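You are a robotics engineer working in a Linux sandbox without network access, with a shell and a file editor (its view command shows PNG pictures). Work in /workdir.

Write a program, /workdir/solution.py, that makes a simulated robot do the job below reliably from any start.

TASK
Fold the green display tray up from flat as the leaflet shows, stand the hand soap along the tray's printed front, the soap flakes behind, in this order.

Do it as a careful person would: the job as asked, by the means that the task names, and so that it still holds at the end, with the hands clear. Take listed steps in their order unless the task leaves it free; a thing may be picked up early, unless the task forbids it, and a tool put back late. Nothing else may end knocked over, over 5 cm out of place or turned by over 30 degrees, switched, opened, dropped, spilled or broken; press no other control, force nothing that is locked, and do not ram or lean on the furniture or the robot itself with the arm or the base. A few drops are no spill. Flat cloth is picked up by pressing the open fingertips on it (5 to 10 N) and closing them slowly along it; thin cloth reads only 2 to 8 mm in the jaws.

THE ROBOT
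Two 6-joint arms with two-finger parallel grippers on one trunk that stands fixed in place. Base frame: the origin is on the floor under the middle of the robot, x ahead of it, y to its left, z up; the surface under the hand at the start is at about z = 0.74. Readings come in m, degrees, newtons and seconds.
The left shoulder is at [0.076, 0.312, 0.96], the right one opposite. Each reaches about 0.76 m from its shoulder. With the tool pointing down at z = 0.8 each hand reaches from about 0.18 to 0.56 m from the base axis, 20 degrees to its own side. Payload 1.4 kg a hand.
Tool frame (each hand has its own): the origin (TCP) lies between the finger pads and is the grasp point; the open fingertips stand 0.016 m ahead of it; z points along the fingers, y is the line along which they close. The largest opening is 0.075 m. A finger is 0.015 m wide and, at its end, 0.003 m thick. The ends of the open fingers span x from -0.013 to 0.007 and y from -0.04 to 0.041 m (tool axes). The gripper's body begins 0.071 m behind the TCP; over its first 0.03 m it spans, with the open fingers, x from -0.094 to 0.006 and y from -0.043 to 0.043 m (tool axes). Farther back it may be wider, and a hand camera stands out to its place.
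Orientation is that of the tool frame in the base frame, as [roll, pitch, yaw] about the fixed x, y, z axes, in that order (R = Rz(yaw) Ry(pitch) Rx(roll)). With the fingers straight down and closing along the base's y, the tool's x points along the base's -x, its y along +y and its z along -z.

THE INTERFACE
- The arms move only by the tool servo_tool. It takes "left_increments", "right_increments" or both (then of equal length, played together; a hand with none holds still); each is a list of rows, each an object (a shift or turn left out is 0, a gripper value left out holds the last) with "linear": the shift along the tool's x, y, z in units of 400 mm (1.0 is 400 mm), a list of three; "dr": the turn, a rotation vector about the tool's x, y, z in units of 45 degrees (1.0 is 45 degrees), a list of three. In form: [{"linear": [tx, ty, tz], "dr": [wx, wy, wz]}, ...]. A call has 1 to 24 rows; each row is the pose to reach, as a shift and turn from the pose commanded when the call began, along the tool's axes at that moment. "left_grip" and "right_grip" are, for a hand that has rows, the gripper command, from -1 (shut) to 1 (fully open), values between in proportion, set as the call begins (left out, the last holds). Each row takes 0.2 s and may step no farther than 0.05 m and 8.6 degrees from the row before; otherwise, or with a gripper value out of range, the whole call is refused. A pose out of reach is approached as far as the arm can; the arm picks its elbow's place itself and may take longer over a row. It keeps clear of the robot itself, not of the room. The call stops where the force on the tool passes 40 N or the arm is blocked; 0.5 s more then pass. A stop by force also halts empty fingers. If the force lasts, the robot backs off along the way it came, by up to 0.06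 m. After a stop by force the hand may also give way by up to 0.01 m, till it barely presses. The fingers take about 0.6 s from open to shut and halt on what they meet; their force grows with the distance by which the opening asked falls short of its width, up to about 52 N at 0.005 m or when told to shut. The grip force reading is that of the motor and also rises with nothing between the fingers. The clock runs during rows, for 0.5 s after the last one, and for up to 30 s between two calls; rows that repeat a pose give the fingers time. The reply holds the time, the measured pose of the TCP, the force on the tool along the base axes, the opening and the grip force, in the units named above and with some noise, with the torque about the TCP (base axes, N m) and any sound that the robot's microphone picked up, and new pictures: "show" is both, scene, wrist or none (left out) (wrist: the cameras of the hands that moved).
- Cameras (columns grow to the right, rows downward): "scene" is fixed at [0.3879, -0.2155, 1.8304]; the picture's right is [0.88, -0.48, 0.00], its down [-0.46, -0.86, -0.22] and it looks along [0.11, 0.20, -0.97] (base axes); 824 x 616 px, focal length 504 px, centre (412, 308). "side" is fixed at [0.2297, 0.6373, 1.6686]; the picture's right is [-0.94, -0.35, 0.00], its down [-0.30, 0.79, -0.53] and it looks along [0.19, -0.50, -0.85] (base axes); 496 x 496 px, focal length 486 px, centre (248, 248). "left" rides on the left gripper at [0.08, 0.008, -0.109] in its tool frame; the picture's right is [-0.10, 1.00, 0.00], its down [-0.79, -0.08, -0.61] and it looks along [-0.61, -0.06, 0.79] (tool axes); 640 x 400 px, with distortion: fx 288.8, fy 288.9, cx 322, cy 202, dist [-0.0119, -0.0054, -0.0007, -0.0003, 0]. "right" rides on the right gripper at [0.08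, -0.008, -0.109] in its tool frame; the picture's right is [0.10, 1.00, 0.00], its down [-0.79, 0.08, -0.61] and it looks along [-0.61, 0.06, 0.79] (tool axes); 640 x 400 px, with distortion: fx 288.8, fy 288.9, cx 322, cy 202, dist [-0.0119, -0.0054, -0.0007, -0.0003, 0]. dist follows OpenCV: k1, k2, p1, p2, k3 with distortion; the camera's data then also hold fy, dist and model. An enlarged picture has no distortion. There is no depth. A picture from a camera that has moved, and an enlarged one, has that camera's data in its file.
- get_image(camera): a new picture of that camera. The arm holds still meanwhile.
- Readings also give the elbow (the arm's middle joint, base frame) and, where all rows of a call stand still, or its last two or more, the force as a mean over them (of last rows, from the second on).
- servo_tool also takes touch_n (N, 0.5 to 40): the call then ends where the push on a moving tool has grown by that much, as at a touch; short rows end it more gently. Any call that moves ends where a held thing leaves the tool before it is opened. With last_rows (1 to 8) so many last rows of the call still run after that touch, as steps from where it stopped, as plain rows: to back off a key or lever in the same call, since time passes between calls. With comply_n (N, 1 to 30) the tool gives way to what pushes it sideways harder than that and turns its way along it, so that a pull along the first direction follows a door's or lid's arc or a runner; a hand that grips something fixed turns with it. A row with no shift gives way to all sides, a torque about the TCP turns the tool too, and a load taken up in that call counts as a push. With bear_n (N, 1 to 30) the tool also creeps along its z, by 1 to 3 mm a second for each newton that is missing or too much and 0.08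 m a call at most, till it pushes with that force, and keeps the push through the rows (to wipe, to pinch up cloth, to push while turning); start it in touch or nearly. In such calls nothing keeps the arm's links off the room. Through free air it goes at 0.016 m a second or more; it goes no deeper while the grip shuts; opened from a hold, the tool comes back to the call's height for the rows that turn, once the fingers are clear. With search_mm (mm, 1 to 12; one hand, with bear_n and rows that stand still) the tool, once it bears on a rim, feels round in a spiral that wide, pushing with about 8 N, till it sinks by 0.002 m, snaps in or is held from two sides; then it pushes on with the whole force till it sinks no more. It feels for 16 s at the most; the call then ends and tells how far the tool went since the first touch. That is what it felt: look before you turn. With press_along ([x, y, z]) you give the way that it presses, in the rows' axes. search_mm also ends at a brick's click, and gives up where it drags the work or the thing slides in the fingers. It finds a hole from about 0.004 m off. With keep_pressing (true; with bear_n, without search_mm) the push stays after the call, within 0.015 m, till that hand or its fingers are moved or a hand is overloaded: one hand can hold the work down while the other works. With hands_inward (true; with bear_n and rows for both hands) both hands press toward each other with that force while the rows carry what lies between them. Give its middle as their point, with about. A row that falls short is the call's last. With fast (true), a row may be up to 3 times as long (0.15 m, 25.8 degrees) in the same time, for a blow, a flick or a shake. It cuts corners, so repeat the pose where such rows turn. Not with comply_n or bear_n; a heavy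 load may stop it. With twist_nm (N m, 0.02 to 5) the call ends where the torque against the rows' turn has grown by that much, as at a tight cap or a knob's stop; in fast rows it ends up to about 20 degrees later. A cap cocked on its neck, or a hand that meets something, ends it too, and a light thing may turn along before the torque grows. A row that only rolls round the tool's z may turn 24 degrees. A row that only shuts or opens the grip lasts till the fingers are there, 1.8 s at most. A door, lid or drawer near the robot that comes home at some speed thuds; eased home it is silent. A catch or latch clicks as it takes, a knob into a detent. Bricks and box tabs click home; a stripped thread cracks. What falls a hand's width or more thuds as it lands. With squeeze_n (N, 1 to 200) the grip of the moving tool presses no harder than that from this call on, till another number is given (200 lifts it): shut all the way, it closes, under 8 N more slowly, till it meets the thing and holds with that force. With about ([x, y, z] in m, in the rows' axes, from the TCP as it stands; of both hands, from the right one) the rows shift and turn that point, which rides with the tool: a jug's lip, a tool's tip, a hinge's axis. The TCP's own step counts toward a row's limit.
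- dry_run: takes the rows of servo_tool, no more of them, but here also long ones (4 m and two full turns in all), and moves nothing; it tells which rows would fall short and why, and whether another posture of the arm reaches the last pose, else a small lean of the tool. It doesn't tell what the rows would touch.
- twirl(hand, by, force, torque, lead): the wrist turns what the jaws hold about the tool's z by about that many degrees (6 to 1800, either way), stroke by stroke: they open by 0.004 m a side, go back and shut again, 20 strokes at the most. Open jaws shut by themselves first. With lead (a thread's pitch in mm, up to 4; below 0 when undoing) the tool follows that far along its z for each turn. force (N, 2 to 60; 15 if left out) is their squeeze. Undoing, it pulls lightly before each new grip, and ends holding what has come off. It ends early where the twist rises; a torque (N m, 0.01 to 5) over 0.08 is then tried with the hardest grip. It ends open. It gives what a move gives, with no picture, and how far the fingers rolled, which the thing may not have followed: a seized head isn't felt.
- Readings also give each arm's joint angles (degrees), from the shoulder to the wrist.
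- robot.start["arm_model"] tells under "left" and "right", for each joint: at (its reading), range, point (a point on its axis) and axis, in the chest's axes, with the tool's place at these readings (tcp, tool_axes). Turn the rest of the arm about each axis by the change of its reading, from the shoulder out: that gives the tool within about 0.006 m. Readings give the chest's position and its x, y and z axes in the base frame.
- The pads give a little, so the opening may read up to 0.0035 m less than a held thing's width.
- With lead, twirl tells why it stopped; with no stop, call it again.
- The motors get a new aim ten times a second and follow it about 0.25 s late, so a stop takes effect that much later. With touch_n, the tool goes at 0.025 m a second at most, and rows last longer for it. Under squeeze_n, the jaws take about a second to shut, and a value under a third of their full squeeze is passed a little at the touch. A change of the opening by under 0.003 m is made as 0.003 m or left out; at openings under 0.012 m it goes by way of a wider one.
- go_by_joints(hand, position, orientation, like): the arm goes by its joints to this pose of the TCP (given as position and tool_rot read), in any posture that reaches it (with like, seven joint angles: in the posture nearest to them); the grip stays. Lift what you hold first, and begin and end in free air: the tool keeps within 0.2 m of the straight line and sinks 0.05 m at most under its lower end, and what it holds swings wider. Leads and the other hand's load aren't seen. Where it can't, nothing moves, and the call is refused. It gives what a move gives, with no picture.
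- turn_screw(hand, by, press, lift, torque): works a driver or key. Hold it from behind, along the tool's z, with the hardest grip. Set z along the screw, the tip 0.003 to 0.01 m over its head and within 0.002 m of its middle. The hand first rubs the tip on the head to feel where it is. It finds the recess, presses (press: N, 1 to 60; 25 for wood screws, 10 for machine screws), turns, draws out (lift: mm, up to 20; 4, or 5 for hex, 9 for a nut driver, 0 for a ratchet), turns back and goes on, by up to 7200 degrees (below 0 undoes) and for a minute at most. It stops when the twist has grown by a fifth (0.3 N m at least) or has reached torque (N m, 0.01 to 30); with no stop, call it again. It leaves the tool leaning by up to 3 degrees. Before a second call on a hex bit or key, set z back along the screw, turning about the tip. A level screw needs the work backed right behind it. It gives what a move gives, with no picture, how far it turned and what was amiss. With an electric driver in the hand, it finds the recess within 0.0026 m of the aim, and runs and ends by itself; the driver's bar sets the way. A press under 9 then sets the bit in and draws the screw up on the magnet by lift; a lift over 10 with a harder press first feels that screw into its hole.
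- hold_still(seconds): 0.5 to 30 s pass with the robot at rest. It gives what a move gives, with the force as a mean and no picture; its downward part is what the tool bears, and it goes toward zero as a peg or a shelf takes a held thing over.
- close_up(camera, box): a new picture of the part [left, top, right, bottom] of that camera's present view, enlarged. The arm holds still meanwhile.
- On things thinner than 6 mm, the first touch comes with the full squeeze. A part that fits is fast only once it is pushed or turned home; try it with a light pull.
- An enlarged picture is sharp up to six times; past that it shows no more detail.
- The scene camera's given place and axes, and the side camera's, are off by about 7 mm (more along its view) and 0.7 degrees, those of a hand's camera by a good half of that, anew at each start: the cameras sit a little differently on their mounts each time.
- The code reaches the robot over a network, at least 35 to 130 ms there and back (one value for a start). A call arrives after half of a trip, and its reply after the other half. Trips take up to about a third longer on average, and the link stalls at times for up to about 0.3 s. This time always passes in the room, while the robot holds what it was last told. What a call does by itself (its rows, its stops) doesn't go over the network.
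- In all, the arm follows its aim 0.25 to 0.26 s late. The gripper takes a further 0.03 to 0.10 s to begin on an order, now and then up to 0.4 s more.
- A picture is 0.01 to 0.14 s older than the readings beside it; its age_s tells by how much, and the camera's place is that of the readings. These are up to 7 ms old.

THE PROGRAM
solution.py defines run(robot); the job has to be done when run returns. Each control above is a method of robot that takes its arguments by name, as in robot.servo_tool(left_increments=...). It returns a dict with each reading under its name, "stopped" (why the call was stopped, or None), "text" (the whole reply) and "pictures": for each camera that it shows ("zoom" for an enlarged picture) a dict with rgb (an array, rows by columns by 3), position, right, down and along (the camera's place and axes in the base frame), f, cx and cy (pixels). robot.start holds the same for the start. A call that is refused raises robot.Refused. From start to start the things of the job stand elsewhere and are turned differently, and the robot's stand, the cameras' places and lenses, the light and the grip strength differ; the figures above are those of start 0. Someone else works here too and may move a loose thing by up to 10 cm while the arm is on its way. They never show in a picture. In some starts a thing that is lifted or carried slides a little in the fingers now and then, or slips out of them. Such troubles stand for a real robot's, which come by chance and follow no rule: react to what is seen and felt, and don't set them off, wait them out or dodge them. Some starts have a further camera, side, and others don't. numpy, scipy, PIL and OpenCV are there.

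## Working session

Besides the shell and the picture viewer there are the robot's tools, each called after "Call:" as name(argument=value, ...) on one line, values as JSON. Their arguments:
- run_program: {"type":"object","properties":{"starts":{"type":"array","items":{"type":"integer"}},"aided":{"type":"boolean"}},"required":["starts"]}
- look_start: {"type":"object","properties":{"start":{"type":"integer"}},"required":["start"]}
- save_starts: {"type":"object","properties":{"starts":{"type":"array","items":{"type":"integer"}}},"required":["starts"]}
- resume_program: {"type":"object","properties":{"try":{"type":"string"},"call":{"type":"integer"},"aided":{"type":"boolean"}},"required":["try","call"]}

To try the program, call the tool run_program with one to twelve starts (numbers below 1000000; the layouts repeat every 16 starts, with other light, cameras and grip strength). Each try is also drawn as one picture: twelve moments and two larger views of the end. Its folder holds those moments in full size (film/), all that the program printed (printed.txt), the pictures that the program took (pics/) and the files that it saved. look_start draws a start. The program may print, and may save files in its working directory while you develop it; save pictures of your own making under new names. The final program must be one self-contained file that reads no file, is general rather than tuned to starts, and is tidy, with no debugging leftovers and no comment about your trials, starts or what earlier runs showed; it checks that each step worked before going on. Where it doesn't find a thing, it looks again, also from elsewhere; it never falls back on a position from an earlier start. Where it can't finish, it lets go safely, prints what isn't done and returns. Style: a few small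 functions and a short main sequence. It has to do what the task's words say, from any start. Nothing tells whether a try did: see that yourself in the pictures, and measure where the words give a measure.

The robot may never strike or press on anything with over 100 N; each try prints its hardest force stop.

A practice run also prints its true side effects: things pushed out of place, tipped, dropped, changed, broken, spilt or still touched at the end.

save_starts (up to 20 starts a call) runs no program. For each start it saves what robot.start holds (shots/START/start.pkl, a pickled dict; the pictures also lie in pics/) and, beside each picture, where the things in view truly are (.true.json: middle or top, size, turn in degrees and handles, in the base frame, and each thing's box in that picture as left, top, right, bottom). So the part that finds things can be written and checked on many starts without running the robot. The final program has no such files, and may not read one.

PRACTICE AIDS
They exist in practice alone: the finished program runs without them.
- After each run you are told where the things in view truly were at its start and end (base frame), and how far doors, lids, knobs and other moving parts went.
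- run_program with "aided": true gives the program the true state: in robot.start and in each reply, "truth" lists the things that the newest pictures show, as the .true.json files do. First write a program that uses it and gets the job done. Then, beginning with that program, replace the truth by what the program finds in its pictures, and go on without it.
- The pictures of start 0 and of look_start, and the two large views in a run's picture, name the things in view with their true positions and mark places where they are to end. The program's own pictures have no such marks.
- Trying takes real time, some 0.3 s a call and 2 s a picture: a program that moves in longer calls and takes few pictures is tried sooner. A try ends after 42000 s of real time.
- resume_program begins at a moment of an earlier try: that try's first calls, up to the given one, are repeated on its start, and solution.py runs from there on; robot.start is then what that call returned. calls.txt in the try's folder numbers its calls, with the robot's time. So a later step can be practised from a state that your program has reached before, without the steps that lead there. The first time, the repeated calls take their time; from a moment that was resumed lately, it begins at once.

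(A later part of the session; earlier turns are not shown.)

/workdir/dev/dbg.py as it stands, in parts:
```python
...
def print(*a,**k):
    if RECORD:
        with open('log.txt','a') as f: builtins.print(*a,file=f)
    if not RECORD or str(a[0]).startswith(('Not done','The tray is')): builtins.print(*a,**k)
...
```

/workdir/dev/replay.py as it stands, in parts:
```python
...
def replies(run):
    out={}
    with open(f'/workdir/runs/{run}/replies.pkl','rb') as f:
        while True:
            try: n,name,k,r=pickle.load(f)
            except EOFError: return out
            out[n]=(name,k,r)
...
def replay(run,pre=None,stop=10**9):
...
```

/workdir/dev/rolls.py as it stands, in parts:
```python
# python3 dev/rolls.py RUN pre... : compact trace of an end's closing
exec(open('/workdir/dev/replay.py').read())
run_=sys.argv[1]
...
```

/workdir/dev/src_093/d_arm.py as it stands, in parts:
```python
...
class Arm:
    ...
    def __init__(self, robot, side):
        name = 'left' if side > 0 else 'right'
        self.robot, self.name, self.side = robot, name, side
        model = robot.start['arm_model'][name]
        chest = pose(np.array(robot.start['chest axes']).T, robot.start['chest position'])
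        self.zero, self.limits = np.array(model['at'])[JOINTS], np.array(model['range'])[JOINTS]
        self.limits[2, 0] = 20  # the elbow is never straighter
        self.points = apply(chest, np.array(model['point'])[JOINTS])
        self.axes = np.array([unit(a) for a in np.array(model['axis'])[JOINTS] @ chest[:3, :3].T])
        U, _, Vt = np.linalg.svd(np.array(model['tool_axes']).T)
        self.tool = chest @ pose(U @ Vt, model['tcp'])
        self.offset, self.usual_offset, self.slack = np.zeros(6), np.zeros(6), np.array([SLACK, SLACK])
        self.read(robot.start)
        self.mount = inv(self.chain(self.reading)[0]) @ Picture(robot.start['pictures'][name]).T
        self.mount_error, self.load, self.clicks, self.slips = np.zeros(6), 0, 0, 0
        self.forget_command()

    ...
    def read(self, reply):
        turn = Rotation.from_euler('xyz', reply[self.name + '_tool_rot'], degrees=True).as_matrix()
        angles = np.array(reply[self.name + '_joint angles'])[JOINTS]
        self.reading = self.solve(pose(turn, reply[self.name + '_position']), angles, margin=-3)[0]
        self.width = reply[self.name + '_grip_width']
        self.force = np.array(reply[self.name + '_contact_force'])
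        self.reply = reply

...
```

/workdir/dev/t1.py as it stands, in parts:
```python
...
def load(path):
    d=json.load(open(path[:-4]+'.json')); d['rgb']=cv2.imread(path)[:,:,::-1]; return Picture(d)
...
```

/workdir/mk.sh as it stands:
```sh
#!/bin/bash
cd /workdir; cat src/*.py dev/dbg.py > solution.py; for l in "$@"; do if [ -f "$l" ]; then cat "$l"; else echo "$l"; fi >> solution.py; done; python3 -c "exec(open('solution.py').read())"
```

```bash
cd /workdir && cat > /tmp/t.py <<'EOF'
exec(open('/workdir/dev/replay.py').read())
R=replies('095_start37')
for n in (472,474,475,476):
    nm,k,r=R[n]; print(n,nm,{a:b for a,b in k.items() if 'incre' not in a}, r['right_joint angles'],r['left_joint angles']); 
    for a,b in k.items():
        if 'incre' in a: print(len(b),np.round(b[0]['linear'],4),np.round(b[0]['dr'],3))
print(R[475][2]['text'][:900])
s=pickle.load(open('/workdir/runs/093_start37/start.pkl','rb')); print(s['arm_model']['right']['range'])
EOF
python3 /tmp/t.py; grep -c . runs/095_start37/calls.txt; tail -3 runs/095_start37/log.txt | cut -c1-100;  grep -h SHORT runs/*/log.txt
```

```text
472 servo_tool {'right_grip': -0.6746666666666667} [58.3, 52.6, 0.0, 77.9, 25.5, 121.2, 52.3] [5.9, 65.8, 0.0, 72.8, 47.9, 16.5, -7.7]
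5 [ 0.056  -0.0258  0.0303] [ 0.036  0.065 -0.015]
474 servo_tool {'right_grip': -0.5466666666666666} [58.3, 52.5, 0.0, 77.8, 25.5, 121.3, 52.4] [5.9, 66.3, 0.0, 72.5, 47.7, 16.9, -7.9]
2 [0. 0. 0.] [-0.  0. -0.]
475 go_by_joints {'hand': 'right', 'position': [0.3850990351953271, 0.11789809599099506, 0.7828001621961094], 'like': [58.27516762449433, 52.59784655422266, 0.0, 77.74820629109877, 25.549778678073626, 121.33796717180194, 52.422563401933964], 'orientation': [177.499261904314, 38.70028146112544, 178.09996488969057]} [58.2, 52.5, 0.0, 77.8, 25.6, 121.3, 52.4] [5.9, 66.3, 0.0, 72.5, 47.7, 16.9, -8.0]
476 servo_tool {'squeeze_n': 200, 'right_grip': -0.008000000000000007} [58.2, 52.5, 0.0, 77.8, 25.6, 121.3, 52.4] [5.9, 66.3, 0.0, 72.5, 47.7, 16.9, -8.0]
3 [-0.0003 -0.0013  0.0005] [ 0.002  0.    -0.   ]
time_s: 1181.3
left_position: [0.452, 0.1014, 0.7992]
left_tool_rot: [-106.8, 1.1, 171.8]
left_contact_force: [-2.7, -3.6, 19.2]
left_torque: [0.19, -0.17, -0.03]
left_grip_width: 0.0
left_gripper_force: 35.8
left_joint angles: [5.9, 66.3, 0.0, 72.5, 47.7, 16.9, -8.0]
left_elbow: [0.3201, 0.273, 1.0661]
right_position: [0.3853, 0.1174, 0.7827]
right_tool_rot: [177.6, 38.7, 178.1]
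right_contact_force: [-0.5, 0.4, -0.3]
right_torque: [0.1, 0.0, 0.02]
right_grip_width: 0.0172
right_gripper_force: 0.3
right_joint angles: [58.2, 52.5, 0.0, 77.8, 25.6, 121.3, 52.4]
right_elbow: [0.181, -0.1049, 1.1211]
chest position: [-0.0002, -0.0, 0.9601]
chest axes: [[1.0, 0.0, 0.0002], [0.0, 1.0, 0.0001], [-0.0002, -0.0001, 1.0]]
[[-148.0, 173.0], [-88.0, 118.0], [0.0, 0.0], [2.0, 175.0], [-88.0, 88.0], [2.0, 178.0], [-118.0, 118.0]]
548
[543] 1059s 0.408,0.004,3 err -12,4,0.2 W+89/88 W-88/88 E++84/90 E-+88/90 O+92/90 T+90/94 I+90/86 E+
== roll the right end over
Not done: cut off by the development cap
SHORT right ["arm can: row 1 (row 1: the arm can't take that pose from this posture; short by 0.0 m and 4.0 degrees)"]
```

```bash
cd /workdir && df -h . | tail -1; du -sh runs/095*/* | sort -h | tail -4; ls runs/095_start37/pics | tail -8; ls runs/095_start37/c*.png | tail -4; python3 -c "
import cv2,glob
a=sorted(glob.glob('runs/095_start37/c*.png'))[-1]; b=sorted(glob.glob('runs/095_start37/pics/*.png'))[-1]; print(a,b,(cv2.imread(a)!=cv2.imread(b)).sum())"; ls runs/095_start37/pics | wc -l; ls runs/095_start37/c*.png | wc -l; du -sh shots dev v pics
```

```text
/dev/vda        252G  2.4G   79G   3% /
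692K	runs/095_start37/c548.png
1.3M	runs/095_start37/film.png
2.7M	runs/095_start37/film
6.5M	runs/095_start37/pics
589_left.json
589_left.png
599_left.json
599_left.png
600_right.json
600_right.png
601_scene.json
601_scene.png
runs/095_start37/c536.png
runs/095_start37/c546.png
runs/095_start37/c547.png
runs/095_start37/c548.png
runs/095_start37/c548.png runs/095_start37/pics/601_scene.png 0
30
15
297M	shots
780K	dev
4.7M	v
4.0K	pics
```

```bash
cd /workdir && rm -rf runs/*/pics runs/093_start{36,38,42,40,33}/c*.png && ./mk.sh && du -sh runs
```

```text
214M	runs
```

Call:
run_program(starts=[48,50,51,55,57,59,60,61,62,63], aided=true)

```text
start 48: the program ran to its end; ended at 1852 s after 851 calls; force stops 0; side effects: none; picture: runs/096_start48/film.png
truly, at the start (base frame, m): green display tray middle [0.485, 0.008, 0.741], turned -120.0 degrees; hand soap box middle [0.682, 0.291, 0.78], turned 11.0 degrees; hand soap box middle [0.484, 0.297, 0.78], turned -78.0 degrees; hand soap box middle [0.463, 0.451, 0.78], turned 28.0 degrees; soap flakes box middle [0.411, -0.279, 0.802], turned 106.0 degrees; soap flakes box middle [0.633, -0.306, 0.802], turned 153.0 degrees; green display tray right front ear middle [0.344, -0.063, 0.741], turned to 0.0 degrees (shut 90.0, open 0.0); green display tray right inner wall middle [0.389, -0.16, 0.741], turned to 0.0 degrees (shut 90.0, open 0.0); green display tray right wall top middle [0.403, -0.135, 0.741], turned to 0.0 degrees (shut 90.0, open 0.0); green display tray right outer wall middle [0.418, -0.109, 0.741], turned to 0.0 degrees (shut 90.0, open 0.0); green display tray right back ear middle [0.495, -0.15, 0.741], turned to 0.0 degrees (shut 90.0, open 0.0); green display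 tray front wall middle [0.409, 0.052, 0.741], turned to 0.0 degrees (shut 90.0, open 0.0); green display tray back wall middle [0.562, -0.036, 0.741], turned to 0.0 degrees (shut 90.0, open 0.0); green display tray left front ear middle [0.476, 0.166, 0.741], turned to 0.0 degrees (shut 90.0, open 0.0); green display tray left outer wall middle [0.552, 0.125, 0.741], turned to 0.0 degrees (shut 90.0, open 0.0)
truly, at the end (base frame, m): green display tray middle [0.417, -0.006, 0.741], turned -91.0 degrees; hand soap box middle [0.382, -0.069, 0.783], turned -91.0 degrees; hand soap box middle [0.384, 0.058, 0.783], turned 89.0 degrees; hand soap box middle [0.383, -0.006, 0.783], turned -91.0 degrees; soap flakes box middle [0.445, 0.041, 0.805], turned 89.0 degrees; soap flakes box middle [0.443, -0.058, 0.805], turned -90.0 degrees; green display tray right wall top middle [0.415, -0.111, 0.794], turned to 93.6 degrees (shut 90.0, open 0.0); green display tray left wall top middle [0.418, 0.099, 0.795], turned to 87.9 degrees (shut 90.0, open 0.0); green display tray right outer wall middle [0.415, -0.114, 0.768], turned to 89.5 degrees (shut 90.0, open 0.0); green display tray right front ear middle [0.381, -0.111, 0.767], turned to 89.5 degrees (shut 90.0, open 0.0); green display tray left outer wall middle [0.418, 0.103, 0.768], turned to 89.5 degrees (shut 90.0, open 0.0); green display tray right inner wall middle [0.415, -0.107, 0.768], turned to 85.6 degrees (shut 90.0, open 0.0); green display tray left front ear middle [0.383, 0.1, 0.767], turned to 89.5 degrees (shut 90.0, open 0.0); green display tray left inner wall middle [0.418, 0.096, 0.769], turned to 91.3 degrees (shut 90.0, open 0.0); green display tray right back ear middle [0.45, -0.111,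 0.767], turned to 89.5 degrees (shut 90.0, open 0.0); green display tray left back ear middle [0.452, 0.099, 0.767], turned to 89.5 degrees (shut 90.0, open 0.0)
truly, parts that move: green display tray right front ear turns from 90 (shut) to 0 (open) degrees: 0 at the start, -5.6 to 172 on the way, 89.5 at the end; green display tray right inner wall turns from 90 (shut) to 0 (open) degrees: 0 at the start, -0.1 to 101.3 on the way, 85.6 at the end; green display tray right wall top turns from 90 (shut) to 0 (open) degrees: 0 at the start, 0 to 95.1 on the way, 93.6 at the end; green display tray right outer wall turns from 90 (shut) to 0 (open) degrees: 0 at the start, -0.1 to 90 on the way, 89.5 at the end; green display tray right back ear turns from 90 (shut) to 0 (open) degrees: 0 at the start, -7.1 to 172 on the way, 89.5 at the end; green display tray front wall turns from 90 (shut) to 0 (open) degrees: 0 at the start, 0 to 138.6 on the way, 89.8 at the end; green display tray back wall turns from 90 (shut) to 0 (open) degrees: 0 at the start, 0 to 139.8 on the way, 89.4 at the end; green display tray left front ear turns from 90 (shut) to 0 (open) degrees: 0 at the start, -5.6 to 172 on the way, 89.5 at the end
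The tray is folded and filled.

start 50: the program ran to its end; ended at 1912 s after 825 calls; force stops 2, the hardest at 40 N; side effects: none; picture: runs/096_start50/film.png
truly, at the start (base frame, m): green display tray middle [0.398, -0.09, 0.741], turned -134.0 degrees; hand soap box middle [0.374, 0.274, 0.78], turned -84.0 degrees; hand soap box middle [0.575, 0.324, 0.78], turned 49.0 degrees; hand soap box middle [0.267, 0.352, 0.78], turned -133.0 degrees; soap flakes box middle [0.313, -0.49, 0.802], turned 79.0 degrees; soap flakes box middle [0.432, -0.392, 0.802], turned -40.0 degrees; green display tray front wall middle [0.335, -0.029, 0.741], turned to 0.0 degrees (shut 90.0, open 0.0); green display tray right outer wall middle [0.304, -0.187, 0.741], turned to 0.0 degrees (shut 90.0, open 0.0); green display tray right wall top middle [0.283, -0.208, 0.741], turned to 0.0 degrees (shut 90.0, open 0.0); green display tray right front ear middle [0.244, -0.124, 0.741], turned to 0.0 degrees (shut 90.0, open 0.0); green display tray right inner wall middle [0.263, -0.229, 0.741], turned to 0.0 degrees (shut 90.0, open 0.0); green display tray left front ear middle [0.428, 0.065, 0.741], turned to 0.0 degrees (shut 90.0, open 0.0); green display tray right back ear middle [0.369, -0.245, 0.741], turned to 0.0 degrees (shut 90.0, open 0.0); green display tray back wall middle [0.462, -0.151, 0.741], turned to 0.0 degrees (shut 90.0, open 0.0); green display tray left outer wall middle [0.492, 0.007, 0.741], turned to 0.0 degrees (shut 90.0, open 0.0); green display tray left wall top middle [0.513, 0.029, 0.741], turned to 0.0 degrees (shut 90.0, open 0.0)
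truly, at the end (base frame, m): green display tray middle [0.379, -0.008, 0.741], turned -95.0 degrees; hand soap box middle [0.346, -0.011, 0.783], turned 85.0 degrees; hand soap box middle [0.343, -0.073, 0.783], turned -94.0 degrees; hand soap box middle [0.351, 0.061, 0.783], turned 85.0 degrees; soap flakes box middle [0.404, -0.06, 0.805], turned 85.0 degrees; soap flakes box middle [0.411, 0.036, 0.805], turned 85.0 degrees; green display tray right wall top middle [0.371, -0.112, 0.794], turned to 93.6 degrees (shut 90.0, open 0.0); green display tray left wall top middle [0.388, 0.097, 0.795], turned to 87.8 degrees (shut 90.0, open 0.0); green display tray right outer wall middle [0.371, -0.116, 0.768], turned to 89.5 degrees (shut 90.0, open 0.0); green display tray right front ear middle [0.336, -0.11, 0.767], turned to 89.5 degrees (shut 90.0, open 0.0); green display tray right inner wall middle [0.371, -0.109, 0.768], turned to 85.6 degrees (shut 90.0, open 0.0); green display tray left front ear middle [0.353, 0.1, 0.767], turned to 89.5 degrees (shut 90.0, open 0.0); green display tray left outer wall middle [0.388, 0.101, 0.768], turned to 89.5 degrees (shut 90.0, open 0.0); green display tray right back ear middle [0.405, -0.115, 0.767], turned to 89.5 degrees (shut 90.0, open 0.0); green display tray left inner wall middle [0.388, 0.093, 0.769], turned to 91.4 degrees (shut 90.0, open 0.0); green display tray left back ear middle [0.422, 0.094, 0.767], turned to 89.5 degrees (shut 90.0, open 0.0)
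truly, parts that move: green display tray front wall turns from 90 (shut) to 0 (open) degrees: 0 at the start, 0 to 137.5 on the way, 89.4 at the end; green display tray right outer wall turns from 90 (shut) to 0 (open) degrees: 0 at the start, -0.1 to 89.9 on the way, 89.5 at the end; green display tray right wall top turns from 90 (shut) to 0 (open) degrees: 0 at the start, -0.2 to 98.1 on the way, 93.6 at the end; green display tray right front ear turns from 90 (shut) to 0 (open) degrees: 0 at the start, -3.8 to 170.5 on the way, 89.5 at the end; green display tray right inner wall turns from 90 (shut) to 0 (open) degrees: 0 at the start, -0.2 to 106.6 on the way, 85.6 at the end; green display tray left front ear turns from 90 (shut) to 0 (open) degrees: 0 at the start, -3.8 to 167.2 on the way, 89.5 at the end; green display tray right back ear turns from 90 (shut) to 0 (open) degrees: 0 at the start, -7.2 to 163.3 on the way, 89.5 at the end; green display tray back wall turns from 90 (shut) to 0 (open) degrees: 0 at the start, 0 to 139.9 on the way, 89.4 at the end
The tray is folded and filled.

start 51: the program ran to its end; ended at 2215 s after 934 calls; force stops 1, the hardest at 40 N; side effects: none; picture: runs/096_start51/film.png
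truly, at the start (base frame, m): green display tray middle [0.453, -0.136, 0.741], turned 52.0 degrees; hand soap box middle [0.331, 0.129, 0.78], turned -178.0 degrees; hand soap box middle [0.495, 0.319, 0.78], turned -72.0 degrees; hand soap box middle [0.412, 0.243, 0.78], turned -175.0 degrees; soap flakes box middle [0.554, -0.442, 0.802], turned -125.0 degrees; soap flakes box middle [0.334, -0.47, 0.802], turned 17.0 degrees; green display tray left inner wall middle [0.332, -0.288, 0.741], turned to 0.0 degrees (shut 90.0, open 0.0); green display tray left wall top middle [0.351, -0.265, 0.741], turned to 0.0 degrees (shut 90.0, open 0.0); green display tray left front ear middle [0.439, -0.293, 0.741], turned to 0.0 degrees (shut 90.0, open 0.0); green display tray left outer wall middle [0.369, -0.242, 0.741], turned to 0.0 degrees (shut 90.0, open 0.0); green display tray left back ear middle [0.303, -0.186, 0.741], turned to 0.0 degrees (shut 90.0, open 0.0)
truly, at the end (base frame, m): green display tray middle [0.393, -0.004, 0.741], turned 91.0 degrees; hand soap box middle [0.425, 0.061, 0.783], turned 90.0 degrees; hand soap box middle [0.427, -0.07, 0.783], turned 91.0 degrees; hand soap box middle [0.427, -0.008, 0.783], turned 91.0 degrees; soap flakes box middle [0.368, 0.048, 0.805], turned -89.0 degrees; soap flakes box middle [0.372, -0.055, 0.805], turned 91.0 degrees; green display tray right wall top middle [0.391, 0.102, 0.795], turned to 87.9 degrees (shut 90.0, open 0.0); green display tray left wall top middle [0.395, -0.109, 0.794], turned to 94.9 degrees (shut 90.0, open 0.0); green display tray right outer wall middle [0.391, 0.105, 0.768], turned to 89.5 degrees (shut 90.0, open 0.0); green display tray right back ear middle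 [0.357, 0.101, 0.767], turned to 89.5 degrees (shut 90.0, open 0.0); green display tray right inner wall middle [0.391, 0.098, 0.769], turned to 91.3 degrees (shut 90.0, open 0.0); green display tray left back ear middle [0.36, -0.109, 0.767], turned to 89.5 degrees (shut 90.0, open 0.0); green display tray left outer wall middle [0.395, -0.112, 0.768], turned to 89.5 degrees (shut 90.0, open 0.0); green display tray right front ear middle [0.426, 0.102, 0.767], turned to 89.5 degrees (shut 90.0, open 0.0); green display tray left inner wall middle [0.395, -0.105, 0.768], turned to 84.3 degrees (shut 90.0, open 0.0); green display tray left front ear middle [0.429, -0.108, 0.767], turned to 89.5 degrees (shut 90.0, open 0.0)
truly, parts that move: green display tray left inner wall turns from 90 (shut) to 0 (open) degrees: 0 at the start, 0 to 96.8 on the way, 84.3 at the end; green display tray left wall top turns from 90 (shut) to 0 (open) degrees: 0 at the start, -0.1 to 98.2 on the way, 94.9 at the end; green display tray left front ear turns from 90 (shut) to 0 (open) degrees: 0 at the start, -7.7 to 172 on the way, 89.5 at the end; green display tray left outer wall turns from 90 (shut) to 0 (open) degrees: 0 at the start, -0.1 to 89.5 on the way, 89.5 at the end; green display tray left back ear turns from 90 (shut) to 0 (open) degrees: 0 at the start, -7.1 to 172 on the way, 89.5 at the end; green display tray right back ear turns from 90 (shut) to 0 (open) degrees: 0 at the start, -7.1 to 172 on the way, 89.5 at the end; green display tray front wall turns from 90 (shut) to 0 (open) degrees: 0 at the start, 0 to 140.1 on the way, 89.4 at the end; green display tray back wall turns from 90 (shut) to 0 (open) degrees: 0 at the start, 0 to 139.8 on the way, 90.2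 at the end
The tray is folded and filled.

start 55: the program ran to its end; ended at 2123 s after 921 calls; force stops 1, the hardest at 40 N; side effects: none; picture: runs/096_start55/film.png
truly, at the start (base frame, m): green display tray middle [0.408, -0.085, 0.741], turned 93.0 degrees; hand soap box middle [0.293, 0.23, 0.78], turned 80.0 degrees; hand soap box middle [0.393, 0.282, 0.78], turned 0.0 degrees; hand soap box middle [0.541, 0.243, 0.78], turned 36.0 degrees; soap flakes box middle [0.334, -0.371, 0.802], turned 8.0 degrees; soap flakes box middle [0.552, -0.313, 0.802], turned -80.0 degrees; green display tray left back ear middle [0.329, -0.222, 0.741], turned to 0.0 degrees (shut 90.0, open 0.0); green display tray left wall top middle [0.417, -0.249, 0.741], turned to 0.0 degrees (shut 90.0, open 0.0); green display tray left outer wall middle [0.416, -0.22, 0.741], turned to 0.0 degrees (shut 90.0, open 0.0); green display tray left inner wall middle [0.419, -0.279, 0.741], turned to 0.0 degrees (shut 90.0, open 0.0); green display tray back wall middle [0.32, -0.09, 0.741], turned to 0.0 degrees (shut 90.0, open 0.0); green display tray left front ear middle [0.502, -0.212, 0.741], turned to 0.0 degrees (shut 90.0, open 0.0); green display tray front wall middle [0.496, -0.08, 0.741], turned to 0.0 degrees (shut 90.0, open 0.0); green display tray right back ear middle [0.313, 0.042, 0.741], turned to 0.0 degrees (shut 90.0, open 0.0); green display tray right outer wall middle [0.399, 0.05, 0.741], turned to 0.0 degrees (shut 90.0, open 0.0); green display tray right wall top middle [0.398, 0.08, 0.741], turned to 0.0 degrees (shut 90.0, open 0.0)
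truly, at the end (base frame, m): green display tray middle [0.398, 0.014, 0.741], turned 87.0 degrees; hand soap box middle [0.435, 0.076, 0.783], turned 87.0 degrees; hand soap box middle [0.429, 0.006, 0.783], turned -94.0 degrees; hand soap box middle [0.427, -0.056, 0.783], turned -93.0 degrees; soap flakes box middle [0.37, -0.034, 0.805], turned 87.0 degrees; soap flakes box middle [0.375, 0.062, 0.805], turned -92.0 degrees; green display tray left wall top middle [0.392, -0.092, 0.794], turned to 89.0 degrees (shut 90.0, open 0.0); green display tray right wall top middle [0.403, 0.119, 0.795], turned to 88.3 degrees (shut 90.0, open 0.0); green display tray left outer wall middle [0.392, -0.095, 0.768], turned to 89.5 degrees (shut 90.0, open 0.0); green display tray left back ear middle [0.358, -0.09, 0.766], turned to 89.5 degrees (shut 90.0, open 0.0); green display tray left inner wall middle [0.392, -0.088, 0.768], turned to 90.2 degrees (shut 90.0, open 0.0); green display tray left front ear middle [0.427, -0.093, 0.767], turned to 89.5 degrees (shut 90.0, open 0.0); green display tray right back ear middle [0.369, 0.12, 0.766], turned to 89.5 degrees (shut 90.0, open 0.0); green display tray right outer wall middle [0.403, 0.122, 0.768], turned to 89.5 degrees (shut 90.0, open 0.0); green display tray right inner wall middle [0.403, 0.115, 0.769], turned to 90.9 degrees (shut 90.0, open 0.0); green display tray right front ear middle [0.437, 0.117, 0.767], turned to 89.5 degrees (shut 90.0, open 0.0)
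truly, parts that move: green display tray left back ear turns from 90 (shut) to 0 (open) degrees: 0 at the start, -3.5 to 172 on the way, 89.5 at the end; green display tray left wall top turns from 90 (shut) to 0 (open) degrees: 0 at the start, -4.5 to 90.3 on the way, 89 at the end; green display tray left outer wall turns from 90 (shut) to 0 (open) degrees: 0 at the start, -2.3 to 90.5 on the way, 89.5 at the end; green display tray left inner wall turns from 90 (shut) to 0 (open) degrees: 0 at the start, 0 to 140 on the way, 90.2 at the end; green display tray back wall turns from 90 (shut) to 0 (open) degrees: 0 at the start, 0 to 137.2 on the way, 90.4 at the end; green display tray left front ear turns from 90 (shut) to 0 (open) degrees: 0 at the start, -7.6 to 172 on the way, 89.5 at the end; green display tray front wall turns from 90 (shut) to 0 (open) degrees: 0 at the start, 0 to 140 on the way, 89.4 at the end; green display tray right back ear turns from 90 (shut) to 0 (open) degrees: 0 at the start, -3.5 to 172 on the way, 89.5 at the end
The tray is folded and filled.

start 57: the program ran to its end; ended at 1811 s after 810 calls; force stops 1, the hardest at 40 N; side effects: none; picture: runs/096_start57/film.png
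truly, at the start (base frame, m): green display tray middle [0.363, 0.035, 0.741], turned -83.0 degrees; hand soap box middle [0.301, 0.449, 0.78], turned 45.0 degrees; hand soap box middle [0.436, 0.372, 0.78], turned 161.0 degrees; hand soap box middle [0.543, 0.295, 0.78], turned -22.0 degrees; soap flakes box middle [0.421, -0.271, 0.802], turned 110.0 degrees; soap flakes box middle [0.526, -0.168, 0.802], turned -174.0 degrees; green display tray left inner wall middle [0.341, 0.227, 0.741], turned to 0.0 degrees (shut 90.0, open 0.0); green display tray right inner wall middle [0.386, -0.158, 0.741], turned to 0.0 degrees (shut 90.0, open 0.0); green display tray right wall top middle [0.383, -0.129, 0.741], turned to 0.0 degrees (shut 90.0, open 0.0); green display tray left wall top middle [0.344, 0.198, 0.741], turned to 0.0 degrees (shut 90.0, open 0.0); green display tray right front ear middle [0.293, -0.107, 0.741], turned to 0.0 degrees (shut 90.0, open 0.0); green display tray right outer wall middle [0.379, -0.1, 0.741], turned to 0.0 degrees (shut 90.0, open 0.0); green display tray left outer wall middle [0.348, 0.169, 0.741], turned to 0.0 degrees (shut 90.0, open 0.0); green display tray left front ear middle [0.262, 0.156, 0.741], turned to 0.0 degrees (shut 90.0, open 0.0); green display tray left back ear middle [0.434, 0.176, 0.741], turned to 0.0 degrees (shut 90.0, open 0.0)
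truly, at the end (base frame, m): green display tray middle [0.385, 0.002, 0.741], turned -90.0 degrees; hand soap box middle [0.351, 0.0, 0.783], turned -90.0 degrees; hand soap box middle [0.351, -0.064, 0.783], turned 90.0 degrees; hand soap box middle [0.352, 0.066, 0.783], turned -90.0 degrees; soap flakes box middle [0.413, 0.053, 0.805], turned 90.0 degrees; soap flakes box middle [0.414, -0.047, 0.805], turned -91.0 degrees; green display tray right wall top middle [0.384, -0.104, 0.794], turned to 93.6 degrees (shut 90.0, open 0.0); green display tray left wall top middle [0.385, 0.107, 0.794], turned to 93.4 degrees (shut 90.0, open 0.0); green display tray right front ear middle [0.35, -0.103, 0.767], turned to 89.5 degrees (shut 90.0, open 0.0); green display tray right outer wall middle [0.384, -0.107, 0.768], turned to 89.5 degrees (shut 90.0, open 0.0); green display tray left front ear middle [0.351, 0.107, 0.767], turned to 89.5 degrees (shut 90.0, open 0.0); green display tray left outer wall middle [0.385, 0.11, 0.768], turned to 89.5 degrees (shut 90.0, open 0.0); green display tray right inner wall middle [0.384, -0.1, 0.768], turned to 85.7 degrees (shut 90.0, open 0.0); green display tray left inner wall middle [0.385, 0.103, 0.768], turned to 85.8 degrees (shut 90.0, open 0.0); green display tray right back ear middle [0.419, -0.104, 0.767], turned to 89.5 degrees (shut 90.0, open 0.0); green display tray left back ear middle [0.42, 0.107, 0.767], turned to 89.5 degrees (shut 90.0, open 0.0)
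truly, parts that move: green display tray left inner wall turns from 90 (shut) to 0 (open) degrees: 0 at the start, 0 to 122 on the way, 85.8 at the end; green display tray right inner wall turns from 90 (shut) to 0 (open) degrees: 0 at the start, 0 to 108 on the way, 85.7 at the end; green display tray right wall top turns from 90 (shut) to 0 (open) degrees: 0 at the start, 0 to 98.1 on the way, 93.6 at the end; green display tray left wall top turns from 90 (shut) to 0 (open) degrees: 0 at the start, -0.9 to 95.1 on the way, 93.4 at the end; green display tray right front ear turns from 90 (shut) to 0 (open) degrees: 0 at the start, -5.5 to 172 on the way, 89.5 at the end; green display tray right outer wall turns from 90 (shut) to 0 (open) degrees: 0 at the start, -0.3 to 89.7 on the way, 89.5 at the end; green display tray left outer wall turns from 90 (shut) to 0 (open) degrees: 0 at the start, -0.1 to 90.4 on the way, 89.5 at the end; green display tray left front ear turns from 90 (shut) to 0 (open) degrees: 0 at the start, -5.5 to 172 on the way, 89.5 at the end
The tray is folded and filled.

start 59: the program ran to its end; ended at 1807 s after 824 calls; force stops 0; side effects: none; picture: runs/096_start59/film.png
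truly, at the start (base frame, m): green display tray middle [0.447, -0.097, 0.741], turned 72.0 degrees; hand soap box middle [0.422, 0.413, 0.78], turned -158.0 degrees; hand soap box middle [0.537, 0.287, 0.78], turned 42.0 degrees; hand soap box middle [0.636, 0.243, 0.78], turned 170.0 degrees; soap flakes box middle [0.344, -0.389, 0.802], turned -139.0 degrees; soap flakes box middle [0.486, -0.369, 0.802], turned 128.0 degrees; green display tray left back ear middle [0.324, -0.196, 0.741], turned to 0.0 degrees (shut 90.0, open 0.0); green display tray left outer wall middle [0.406, -0.225, 0.741], turned to 0.0 degrees (shut 90.0, open 0.0); green display tray left wall top middle [0.397, -0.254, 0.741], turned to 0.0 degrees (shut 90.0, open 0.0); green display tray left inner wall middle [0.388, -0.282, 0.741], turned to 0.0 degrees (shut 90.0, open 0.0); green display tray back wall middle [0.363, -0.07, 0.741], turned to 0.0 degrees (shut 90.0, open 0.0); green display tray left front ear middle [0.489, -0.249, 0.741], turned to 0.0 degrees (shut 90.0, open 0.0); green display tray front wall middle [0.531, -0.123, 0.741], turned to 0.0 degrees (shut 90.0, open 0.0); green display tray right back ear middle [0.404, 0.056, 0.741], turned to 0.0 degrees (shut 90.0, open 0.0); green display tray right outer wall middle [0.488, 0.032, 0.741], turned to 0.0 degrees (shut 90.0, open 0.0); green display tray right front ear middle [0.57, 0.003, 0.741], turned to 0.0 degrees (shut 90.0, open 0.0)
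truly, at the end (base frame, m): green display tray middle [0.385, -0.002, 0.741], turned 89.0 degrees; hand soap box middle [0.417, -0.071, 0.783], turned 89.0 degrees; hand soap box middle [0.418, -0.007, 0.783], turned -90.0 degrees; hand soap box middle [0.419, 0.065, 0.783], turned 89.0 degrees; soap flakes box middle [0.354, -0.052, 0.805], turned -90.0 degrees; soap flakes box middle [0.361, 0.05, 0.805], turned -91.0 degrees; green display tray right wall top middle [0.386, 0.103, 0.794], turned to 93.5 degrees (shut 90.0, open 0.0); green display tray left wall top middle [0.383, -0.108, 0.794], turned to 93.6 degrees (shut 90.0, open 0.0); green display tray right back ear middle [0.352, 0.103, 0.767], turned to 89.5 degrees (shut 90.0, open 0.0); green display tray right outer wall middle [0.386, 0.106, 0.768], turned to 89.5 degrees (shut 90.0, open 0.0); green display tray right inner wall middle [0.386, 0.099, 0.768], turned to 85.7 degrees (shut 90.0, open 0.0); green display tray left outer wall middle [0.383, -0.111, 0.768], turned to 89.5 degrees (shut 90.0, open 0.0); green display tray left back ear middle [0.349, -0.107, 0.767], turned to 89.5 degrees (shut 90.0, open 0.0); green display tray right front ear middle [0.421, 0.102, 0.767], turned to 89.5 degrees (shut 90.0, open 0.0); green display tray left inner wall middle [0.383, -0.104, 0.768], turned to 85.6 degrees (shut 90.0, open 0.0); green display tray left front ear middle [0.418, -0.108, 0.767], turned to 89.5 degrees (shut 90.0, open 0.0)
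truly, parts that move: green display tray left back ear turns from 90 (shut) to 0 (open) degrees: 0 at the start, -4.5 to 172 on the way, 89.5 at the end; green display tray left outer wall turns from 90 (shut) to 0 (open) degrees: 0 at the start, -0.1 to 89.7 on the way, 89.5 at the end; green display tray left wall top turns from 90 (shut) to 0 (open) degrees: 0 at the start, 0 to 98.1 on the way, 93.6 at the end; green display tray left inner wall turns from 90 (shut) to 0 (open) degrees: 0 at the start, 0 to 106.4 on the way, 85.6 at the end; green display tray back wall turns from 90 (shut) to 0 (open) degrees: 0 at the start, 0 to 138 on the way, 89.7 at the end; green display tray left front ear turns from 90 (shut) to 0 (open) degrees: 0 at the start, -8.5 to 172 on the way, 89.5 at the end; green display tray front wall turns from 90 (shut) to 0 (open) degrees: 0 at the start, 0 to 140.5 on the way, 89.4 at the end; green display tray right back ear turns from 90 (shut) to 0 (open) degrees: 0 at the start, -4.5 to 172 on the way, 89.5 at the end
The tray is folded and filled.

start 60: the program ran to its end; ended at 1767 s after 794 calls; force stops 1, the hardest at 40 N; side effects: none; picture: runs/096_start60/film.png
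truly, at the start (base frame, m): green display tray middle [0.451, -0.103, 0.741], turned 107.0 degrees; hand soap box middle [0.424, 0.277, 0.78], turned -45.0 degrees; hand soap box middle [0.553, 0.211, 0.78], turned 27.0 degrees; hand soap box middle [0.559, 0.118, 0.78], turned -78.0 degrees; soap flakes box middle [0.478, -0.506, 0.802], turned -36.0 degrees; soap flakes box middle [0.543, -0.374, 0.802], turned -57.0 degrees; green display tray right inner wall middle [0.394, 0.083, 0.741], turned to 0.0 degrees (shut 90.0, open 0.0); green display tray left back ear middle [0.407, -0.255, 0.741], turned to 0.0 degrees (shut 90.0, open 0.0); green display tray right wall top middle [0.403, 0.055, 0.741], turned to 0.0 degrees (shut 90.0, open 0.0); green display tray left inner wall middle [0.508, -0.289, 0.741], turned to 0.0 degrees (shut 90.0, open 0.0)
truly, at the end (base frame, m): green display tray middle [0.389, -0.003, 0.741], turned 88.0 degrees; hand soap box middle [0.42, -0.072, 0.783], turned -92.0 degrees; hand soap box middle [0.424, 0.06, 0.783], turned -92.0 degrees; hand soap box middle [0.422, -0.01, 0.783], turned -92.0 degrees; soap flakes box middle [0.368, 0.049, 0.805], turned 89.0 degrees; soap flakes box middle [0.362, -0.054, 0.805], turned 88.0 degrees; green display tray left wall top middle [0.385, -0.108, 0.794], turned to 94.9 degrees (shut 90.0, open 0.0); green display tray right wall top middle [0.392, 0.102, 0.794], turned to 93.2 degrees (shut 90.0, open 0.0); green display tray left outer wall middle [0.385, -0.111, 0.768], turned to 89.5 degrees (shut 90.0, open 0.0); green display tray left back ear middle [0.351, -0.107, 0.767], turned to 89.5 degrees (shut 90.0, open 0.0); green display tray right back ear middle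 [0.357, 0.103, 0.767], turned to 89.5 degrees (shut 90.0, open 0.0); green display tray left inner wall middle [0.386, -0.104, 0.768], turned to 84.3 degrees (shut 90.0, open 0.0); green display tray right outer wall middle [0.392, 0.106, 0.768], turned to 89.5 degrees (shut 90.0, open 0.0); green display tray right inner wall middle [0.392, 0.099, 0.768], turned to 86.1 degrees (shut 90.0, open 0.0); green display tray left front ear middle [0.42, -0.109, 0.767], turned to 89.5 degrees (shut 90.0, open 0.0); green display tray right front ear middle [0.426, 0.101, 0.767], turned to 89.5 degrees (shut 90.0, open 0.0)
truly, parts that move: green display tray right inner wall turns from 90 (shut) to 0 (open) degrees: 0 at the start, -0.1 to 122 on the way, 86.1 at the end; green display tray left back ear turns from 90 (shut) to 0 (open) degrees: 0 at the start, -4.1 to 171 on the way, 89.5 at the end; green display tray right wall top turns from 90 (shut) to 0 (open) degrees: 0 at the start, -1.5 to 94.1 on the way, 93.2 at the end; green display tray left inner wall turns from 90 (shut) to 0 (open) degrees: 0 at the start, -0.1 to 96.7 on the way, 84.3 at the end; green display tray right front ear turns from 90 (shut) to 0 (open) degrees: 0 at the start, -10.7 to 172 on the way, 89.5 at the end; green display tray right outer wall turns from 90 (shut) to 0 (open) degrees: 0 at the start, -0.1 to 90.5 on the way, 89.5 at the end; green display tray right back ear turns from 90 (shut) to 0 (open) degrees: 0 at the start, -4.1 to 164.9 on the way, 89.5 at the end; green display tray left wall top turns from 90 (shut) to 0 (open) degrees: 0 at the start, -0.1 to 98.1 on the way, 94.9 at the end
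The tray is folded and filled.

start 61: the program ran to its end; ended at 1851 s after 810 calls; force stops 0; side effects: none; picture: runs/096_start61/film.png
truly, at the start (base frame, m): green display tray middle [0.462, 0.059, 0.741], turned -24.0 degrees; hand soap box middle [0.632, 0.325, 0.78], turned 54.0 degrees; hand soap box middle [0.399, 0.346, 0.78], turned -80.0 degrees; hand soap box middle [0.516, 0.289, 0.78], turned -154.0 degrees; soap flakes box middle [0.387, -0.252, 0.802], turned 140.0 degrees; soap flakes box middle [0.71, -0.388, 0.802], turned 78.0 degrees; green display tray front wall middle [0.426, -0.022, 0.741], turned to 0.0 degrees (shut 90.0, open 0.0); green display tray left front ear middle [0.306, 0.034, 0.741], turned to 0.0 degrees (shut 90.0, open 0.0); green display tray left outer wall middle [0.339, 0.114, 0.741], turned to 0.0 degrees (shut 90.0, open 0.0); green display tray left wall top middle [0.311, 0.126, 0.741], turned to -0.0 degrees (shut 90.0, open 0.0); green display tray right front ear middle [0.547, -0.075, 0.741], turned to 0.0 degrees (shut 90.0, open 0.0); green display tray left inner wall middle [0.285, 0.138, 0.741], turned to -0.0 degrees (shut 90.0, open 0.0); green display tray right outer wall middle [0.585, 0.003, 0.741], turned to 0.0 degrees (shut 90.0, open 0.0); green display tray left back ear middle [0.377, 0.192, 0.741], turned to 0.0 degrees (shut 90.0, open 0.0); green display tray back wall middle [0.498, 0.139, 0.741], turned to 0.0 degrees (shut 90.0, open 0.0); green display tray right wall top middle [0.612, -0.009, 0.741], turned to 0.0 degrees (shut 90.0, open 0.0)
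truly, at the end (base frame, m): green display tray middle [0.383, 0.004, 0.741], turned -89.0 degrees; hand soap box middle [0.35, -0.064, 0.783], turned -89.0 degrees; hand soap box middle [0.349, 0.002, 0.783], turned 91.0 degrees; hand soap box middle [0.348, 0.069, 0.783], turned 91.0 degrees; soap flakes box middle [0.41, 0.054, 0.805], turned -93.0 degrees; soap flakes box middle [0.412, -0.046, 0.805], turned 91.0 degrees; green display tray left wall top middle [0.381, 0.11, 0.795], turned to 88.4 degrees (shut 90.0, open 0.0); green display tray right wall top middle [0.384, -0.101, 0.794], turned to 89.4 degrees (shut 90.0, open 0.0); green display tray left outer wall middle [0.381, 0.113, 0.768], turned to 89.5 degrees (shut 90.0, open 0.0); green display tray left front ear middle [0.347, 0.109, 0.767], turned to 89.5 degrees (shut 90.0, open 0.0); green display tray left inner wall middle [0.381, 0.106, 0.769], turned to 90.9 degrees (shut 90.0, open 0.0); green display tray right front ear middle [0.35, -0.101, 0.767], turned to 89.5 degrees (shut 90.0, open 0.0); green display tray right outer wall middle [0.384, -0.104, 0.768], turned to 89.5 degrees (shut 90.0, open 0.0); green display tray right inner wall middle [0.384, -0.097, 0.768], turned to 89.8 degrees (shut 90.0, open 0.0); green display tray left back ear middle [0.416, 0.11, 0.767], turned to 89.5 degrees (shut 90.0, open 0.0); green display tray right back ear middle [0.419, -0.1, 0.767], turned to 89.5 degrees (shut 90.0, open 0.0)
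truly, parts that move: green display tray front wall turns from 90 (shut) to 0 (open) degrees: 0 at the start, 0 to 138.3 on the way, 89.9 at the end; green display tray left front ear turns from 90 (shut) to 0 (open) degrees: 0 at the start, -5 to 172 on the way, 89.5 at the end; green display tray left outer wall turns from 90 (shut) to 0 (open) degrees: 0 at the start, -0.1 to 90.5 on the way, 89.5 at the end; green display tray left wall top turns from 90 (shut) to 0 (open) degrees: -0 at the start, -3 to 89.8 on the way, 88.4 at the end; green display tray right front ear turns from 90 (shut) to 0 (open) degrees: 0 at the start, -5 to 172 on the way, 89.5 at the end; green display tray left inner wall turns from 90 (shut) to 0 (open) degrees: -0 at the start, -0 to 127.3 on the way, 90.9 at the end; green display tray right outer wall turns from 90 (shut) to 0 (open) degrees: 0 at the start, -0.1 to 89.8 on the way, 89.5 at the end; green display tray left back ear turns from 90 (shut) to 0 (open) degrees: 0 at the start, -7 to 172 on the way, 89.5 at the end
The tray is folded and filled.

start 62: the program ran to its end; ended at 1025 s after 390 calls; force stops 0; side effects: none; picture: runs/096_start62/film.png
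truly, at the start (base frame, m): green display tray middle [0.359, 0.011, 0.741], turned -83.0 degrees; hand soap box middle [0.284, 0.316, 0.78], turned 111.0 degrees; hand soap box middle [0.41, 0.311, 0.78], turned 145.0 degrees; hand soap box middle [0.567, 0.06, 0.78], turned -123.0 degrees; soap flakes box middle [0.417, -0.349, 0.802], turned 19.0 degrees; soap flakes box middle [0.512, -0.206, 0.802], turned -102.0 degrees; green display tray right front ear middle [0.29, -0.131, 0.741], turned to 0.0 degrees (shut 90.0, open 0.0); green display tray right outer wall middle [0.376, -0.123, 0.741], turned to 0.0 degrees (shut 90.0, open 0.0); green display tray right wall top middle [0.38, -0.152, 0.741], turned to 0.0 degrees (shut 90.0, open 0.0); green display tray right inner wall middle [0.384, -0.181, 0.741], turned to 0.0 degrees (shut 90.0, open 0.0); green display tray left wall top middle [0.337, 0.175, 0.741], turned to 0.0 degrees (shut 90.0, open 0.0); green display tray left outer wall middle [0.341, 0.145, 0.741], turned to 0.0 degrees (shut 90.0, open 0.0); green display tray left inner wall middle [0.334, 0.204, 0.741], turned to 0.0 degrees (shut 90.0, open 0.0); green display tray left front ear middle [0.256, 0.131, 0.741], turned to 0.0 degrees (shut 90.0, open 0.0); green display tray front wall middle [0.271, 0.0, 0.741], turned to 0.0 degrees (shut 90.0, open 0.0); green display tray right back ear middle [0.462, -0.109, 0.741], turned to 0.0 degrees (shut 90.0, open 0.0)
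truly, at the end (base frame, m): green display tray middle [0.359, 0.011, 0.741], turned -83.0 degrees; hand soap box middle [0.272, 0.515, 0.78], turned 48.0 degrees; hand soap box middle [0.447, 0.222, 0.78], turned 143.0 degrees; hand soap box middle [0.567, 0.06, 0.78], turned -123.0 degrees; soap flakes box middle [0.418, -0.531, 0.802], turned -35.0 degrees; soap flakes box middle [0.512, -0.206, 0.802], turned -102.0 degrees; green display tray left inner wall middle [0.334, 0.204, 0.741], turned to 0.0 degrees (shut 90.0, open 0.0); green display tray left back ear middle [0.428, 0.153, 0.741], turned to 0.0 degrees (shut 90.0, open 0.0); green display tray left wall top middle [0.337, 0.175, 0.741], turned to 0.0 degrees (shut 90.0, open 0.0); green display tray left outer wall middle [0.341, 0.145, 0.741], turned to 0.0 degrees (shut 90.0, open 0.0); green display tray left front ear middle [0.256, 0.131, 0.741], turned to 0.0 degrees (shut 90.0, open 0.0); green display tray back wall middle [0.446, 0.023, 0.741], turned to 0.0 degrees (shut 90.0, open 0.0); green display tray front wall middle [0.271, 0.0, 0.741], turned to 0.0 degrees (shut 90.0, open 0.0); leaflet middle [0.739, 0.053, 0.873], turned -86.0 degrees
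truly, parts that move: green display tray right front ear turns from 90 (shut) to 0 (open) degrees: 0 at the start, 0 to 0 on the way, 0 at the end; green display tray right outer wall turns from 90 (shut) to 0 (open) degrees: 0 at the start, 0 to 0 on the way, 0 at the end; green display tray right wall top turns from 90 (shut) to 0 (open) degrees: 0 at the start, 0 to 0 on the way, 0 at the end; green display tray right inner wall turns from 90 (shut) to 0 (open) degrees: 0 at the start, 0 to 0 on the way, 0 at the end; green display tray left wall top turns from 90 (shut) to 0 (open) degrees: 0 at the start, 0 to 0 on the way, 0 at the end; green display tray left outer wall turns from 90 (shut) to 0 (open) degrees: 0 at the start, 0 to 0 on the way, 0 at the end; green display tray left inner wall turns from 90 (shut) to 0 (open) degrees: 0 at the start, 0 to 0 on the way, 0 at the end; green display tray left front ear turns from 90 (shut) to 0 (open) degrees: 0 at the start, 0 to 0 on the way, 0 at the end
Not done: cut off by the development cap

start 63: the program ran to its end; ended at 1914 s after 854 calls; force stops 0; side effects: none; picture: runs/096_start63/film.png
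truly, at the start (base frame, m): green display tray middle [0.507, 0.066, 0.741], turned -83.0 degrees; hand soap box middle [0.41, 0.359, 0.78], turned -51.0 degrees; hand soap box middle [0.72, 0.381, 0.78], turned 63.0 degrees; hand soap box middle [0.563, 0.344, 0.78], turned -78.0 degrees; soap flakes box middle [0.4, -0.234, 0.802], turned 6.0 degrees; soap flakes box middle [0.571, -0.243, 0.802], turned 60.0 degrees; green display tray right front ear middle [0.437, -0.075, 0.741], turned to 0.0 degrees (shut 90.0, open 0.0); green display tray front wall middle [0.42, 0.056, 0.741], turned to 0.0 degrees (shut 90.0, open 0.0); green display tray right wall top middle [0.527, -0.097, 0.741], turned to 0.0 degrees (shut 90.0, open 0.0); green display tray right outer wall middle [0.524, -0.068, 0.741], turned to 0.0 degrees (shut 90.0, open 0.0); green display tray right inner wall middle [0.531, -0.127, 0.741], turned to 0.0 degrees (shut 90.0, open 0.0); green display tray right back ear middle [0.61, -0.054, 0.741], turned to 0.0 degrees (shut 90.0, open 0.0); green display tray left front ear middle [0.405, 0.187, 0.741], turned to 0.0 degrees (shut 90.0, open 0.0); green display tray back wall middle [0.595, 0.077, 0.741], turned to 0.0 degrees (shut 90.0, open 0.0); green display tray left inner wall middle [0.484, 0.259, 0.741], turned to 0.0 degrees (shut 90.0, open 0.0); green display tray left outer wall middle [0.491, 0.2, 0.741], turned to 0.0 degrees (shut 90.0, open 0.0)
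truly, at the end (base frame, m): green display tray middle [0.389, -0.01, 0.741], turned -91.0 degrees; hand soap box middle [0.356, -0.011, 0.783], turned 88.0 degrees; hand soap box middle [0.355, -0.076, 0.783], turned -91.0 degrees; hand soap box middle [0.357, 0.055, 0.783], turned 88.0 degrees; soap flakes box middle [0.415, 0.04, 0.805], turned 87.0 degrees; soap flakes box middle [0.412, -0.062, 0.805], turned 89.0 degrees; green display tray right wall top middle [0.388, -0.115, 0.794], turned to 94.7 degrees (shut 90.0, open 0.0); green display tray left wall top middle [0.39, 0.096, 0.795], turned to 88.6 degrees (shut 90.0, open 0.0); green display tray right front ear middle [0.353, -0.114, 0.767], turned to 89.5 degrees (shut 90.0, open 0.0); green display tray right outer wall middle [0.387, -0.118, 0.768], turned to 89.5 degrees (shut 90.0, open 0.0); green display tray left outer wall middle [0.39, 0.099, 0.768], turned to 89.5 degrees (shut 90.0, open 0.0); green display tray left front ear middle [0.356, 0.096, 0.767], turned to 89.5 degrees (shut 90.0, open 0.0); green display tray right inner wall middle [0.388, -0.111, 0.768], turned to 84.5 degrees (shut 90.0, open 0.0); green display tray left inner wall middle [0.39, 0.092, 0.769], turned to 90.7 degrees (shut 90.0, open 0.0); green display tray right back ear middle [0.422, -0.115, 0.767], turned to 89.5 degrees (shut 90.0, open 0.0); green display tray left back ear middle [0.425, 0.095, 0.767], turned to 89.5 degrees (shut 90.0, open 0.0)
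truly, parts that move: green display tray right front ear turns from 90 (shut) to 0 (open) degrees: 0 at the start, -4 to 172 on the way, 89.5 at the end; green display tray front wall turns from 90 (shut) to 0 (open) degrees: 0 at the start, 0 to 137.6 on the way, 90.2 at the end; green display tray right wall top turns from 90 (shut) to 0 (open) degrees: 0 at the start, 0 to 98.1 on the way, 94.7 at the end; green display tray right outer wall turns from 90 (shut) to 0 (open) degrees: 0 at the start, -0.3 to 89.7 on the way, 89.5 at the end; green display tray right inner wall turns from 90 (shut) to 0 (open) degrees: 0 at the start, -0.1 to 94.9 on the way, 84.5 at the end; green display tray right back ear turns from 90 (shut) to 0 (open) degrees: 0 at the start, -7.1 to 172 on the way, 89.5 at the end; green display tray left front ear turns from 90 (shut) to 0 (open) degrees: 0 at the start, -4 to 172 on the way, 89.5 at the end; green display tray back wall turns from 90 (shut) to 0 (open) degrees: 0 at the start, 0 to 139.8 on the way, 89.4 at the end
The tray is folded and filled.
```

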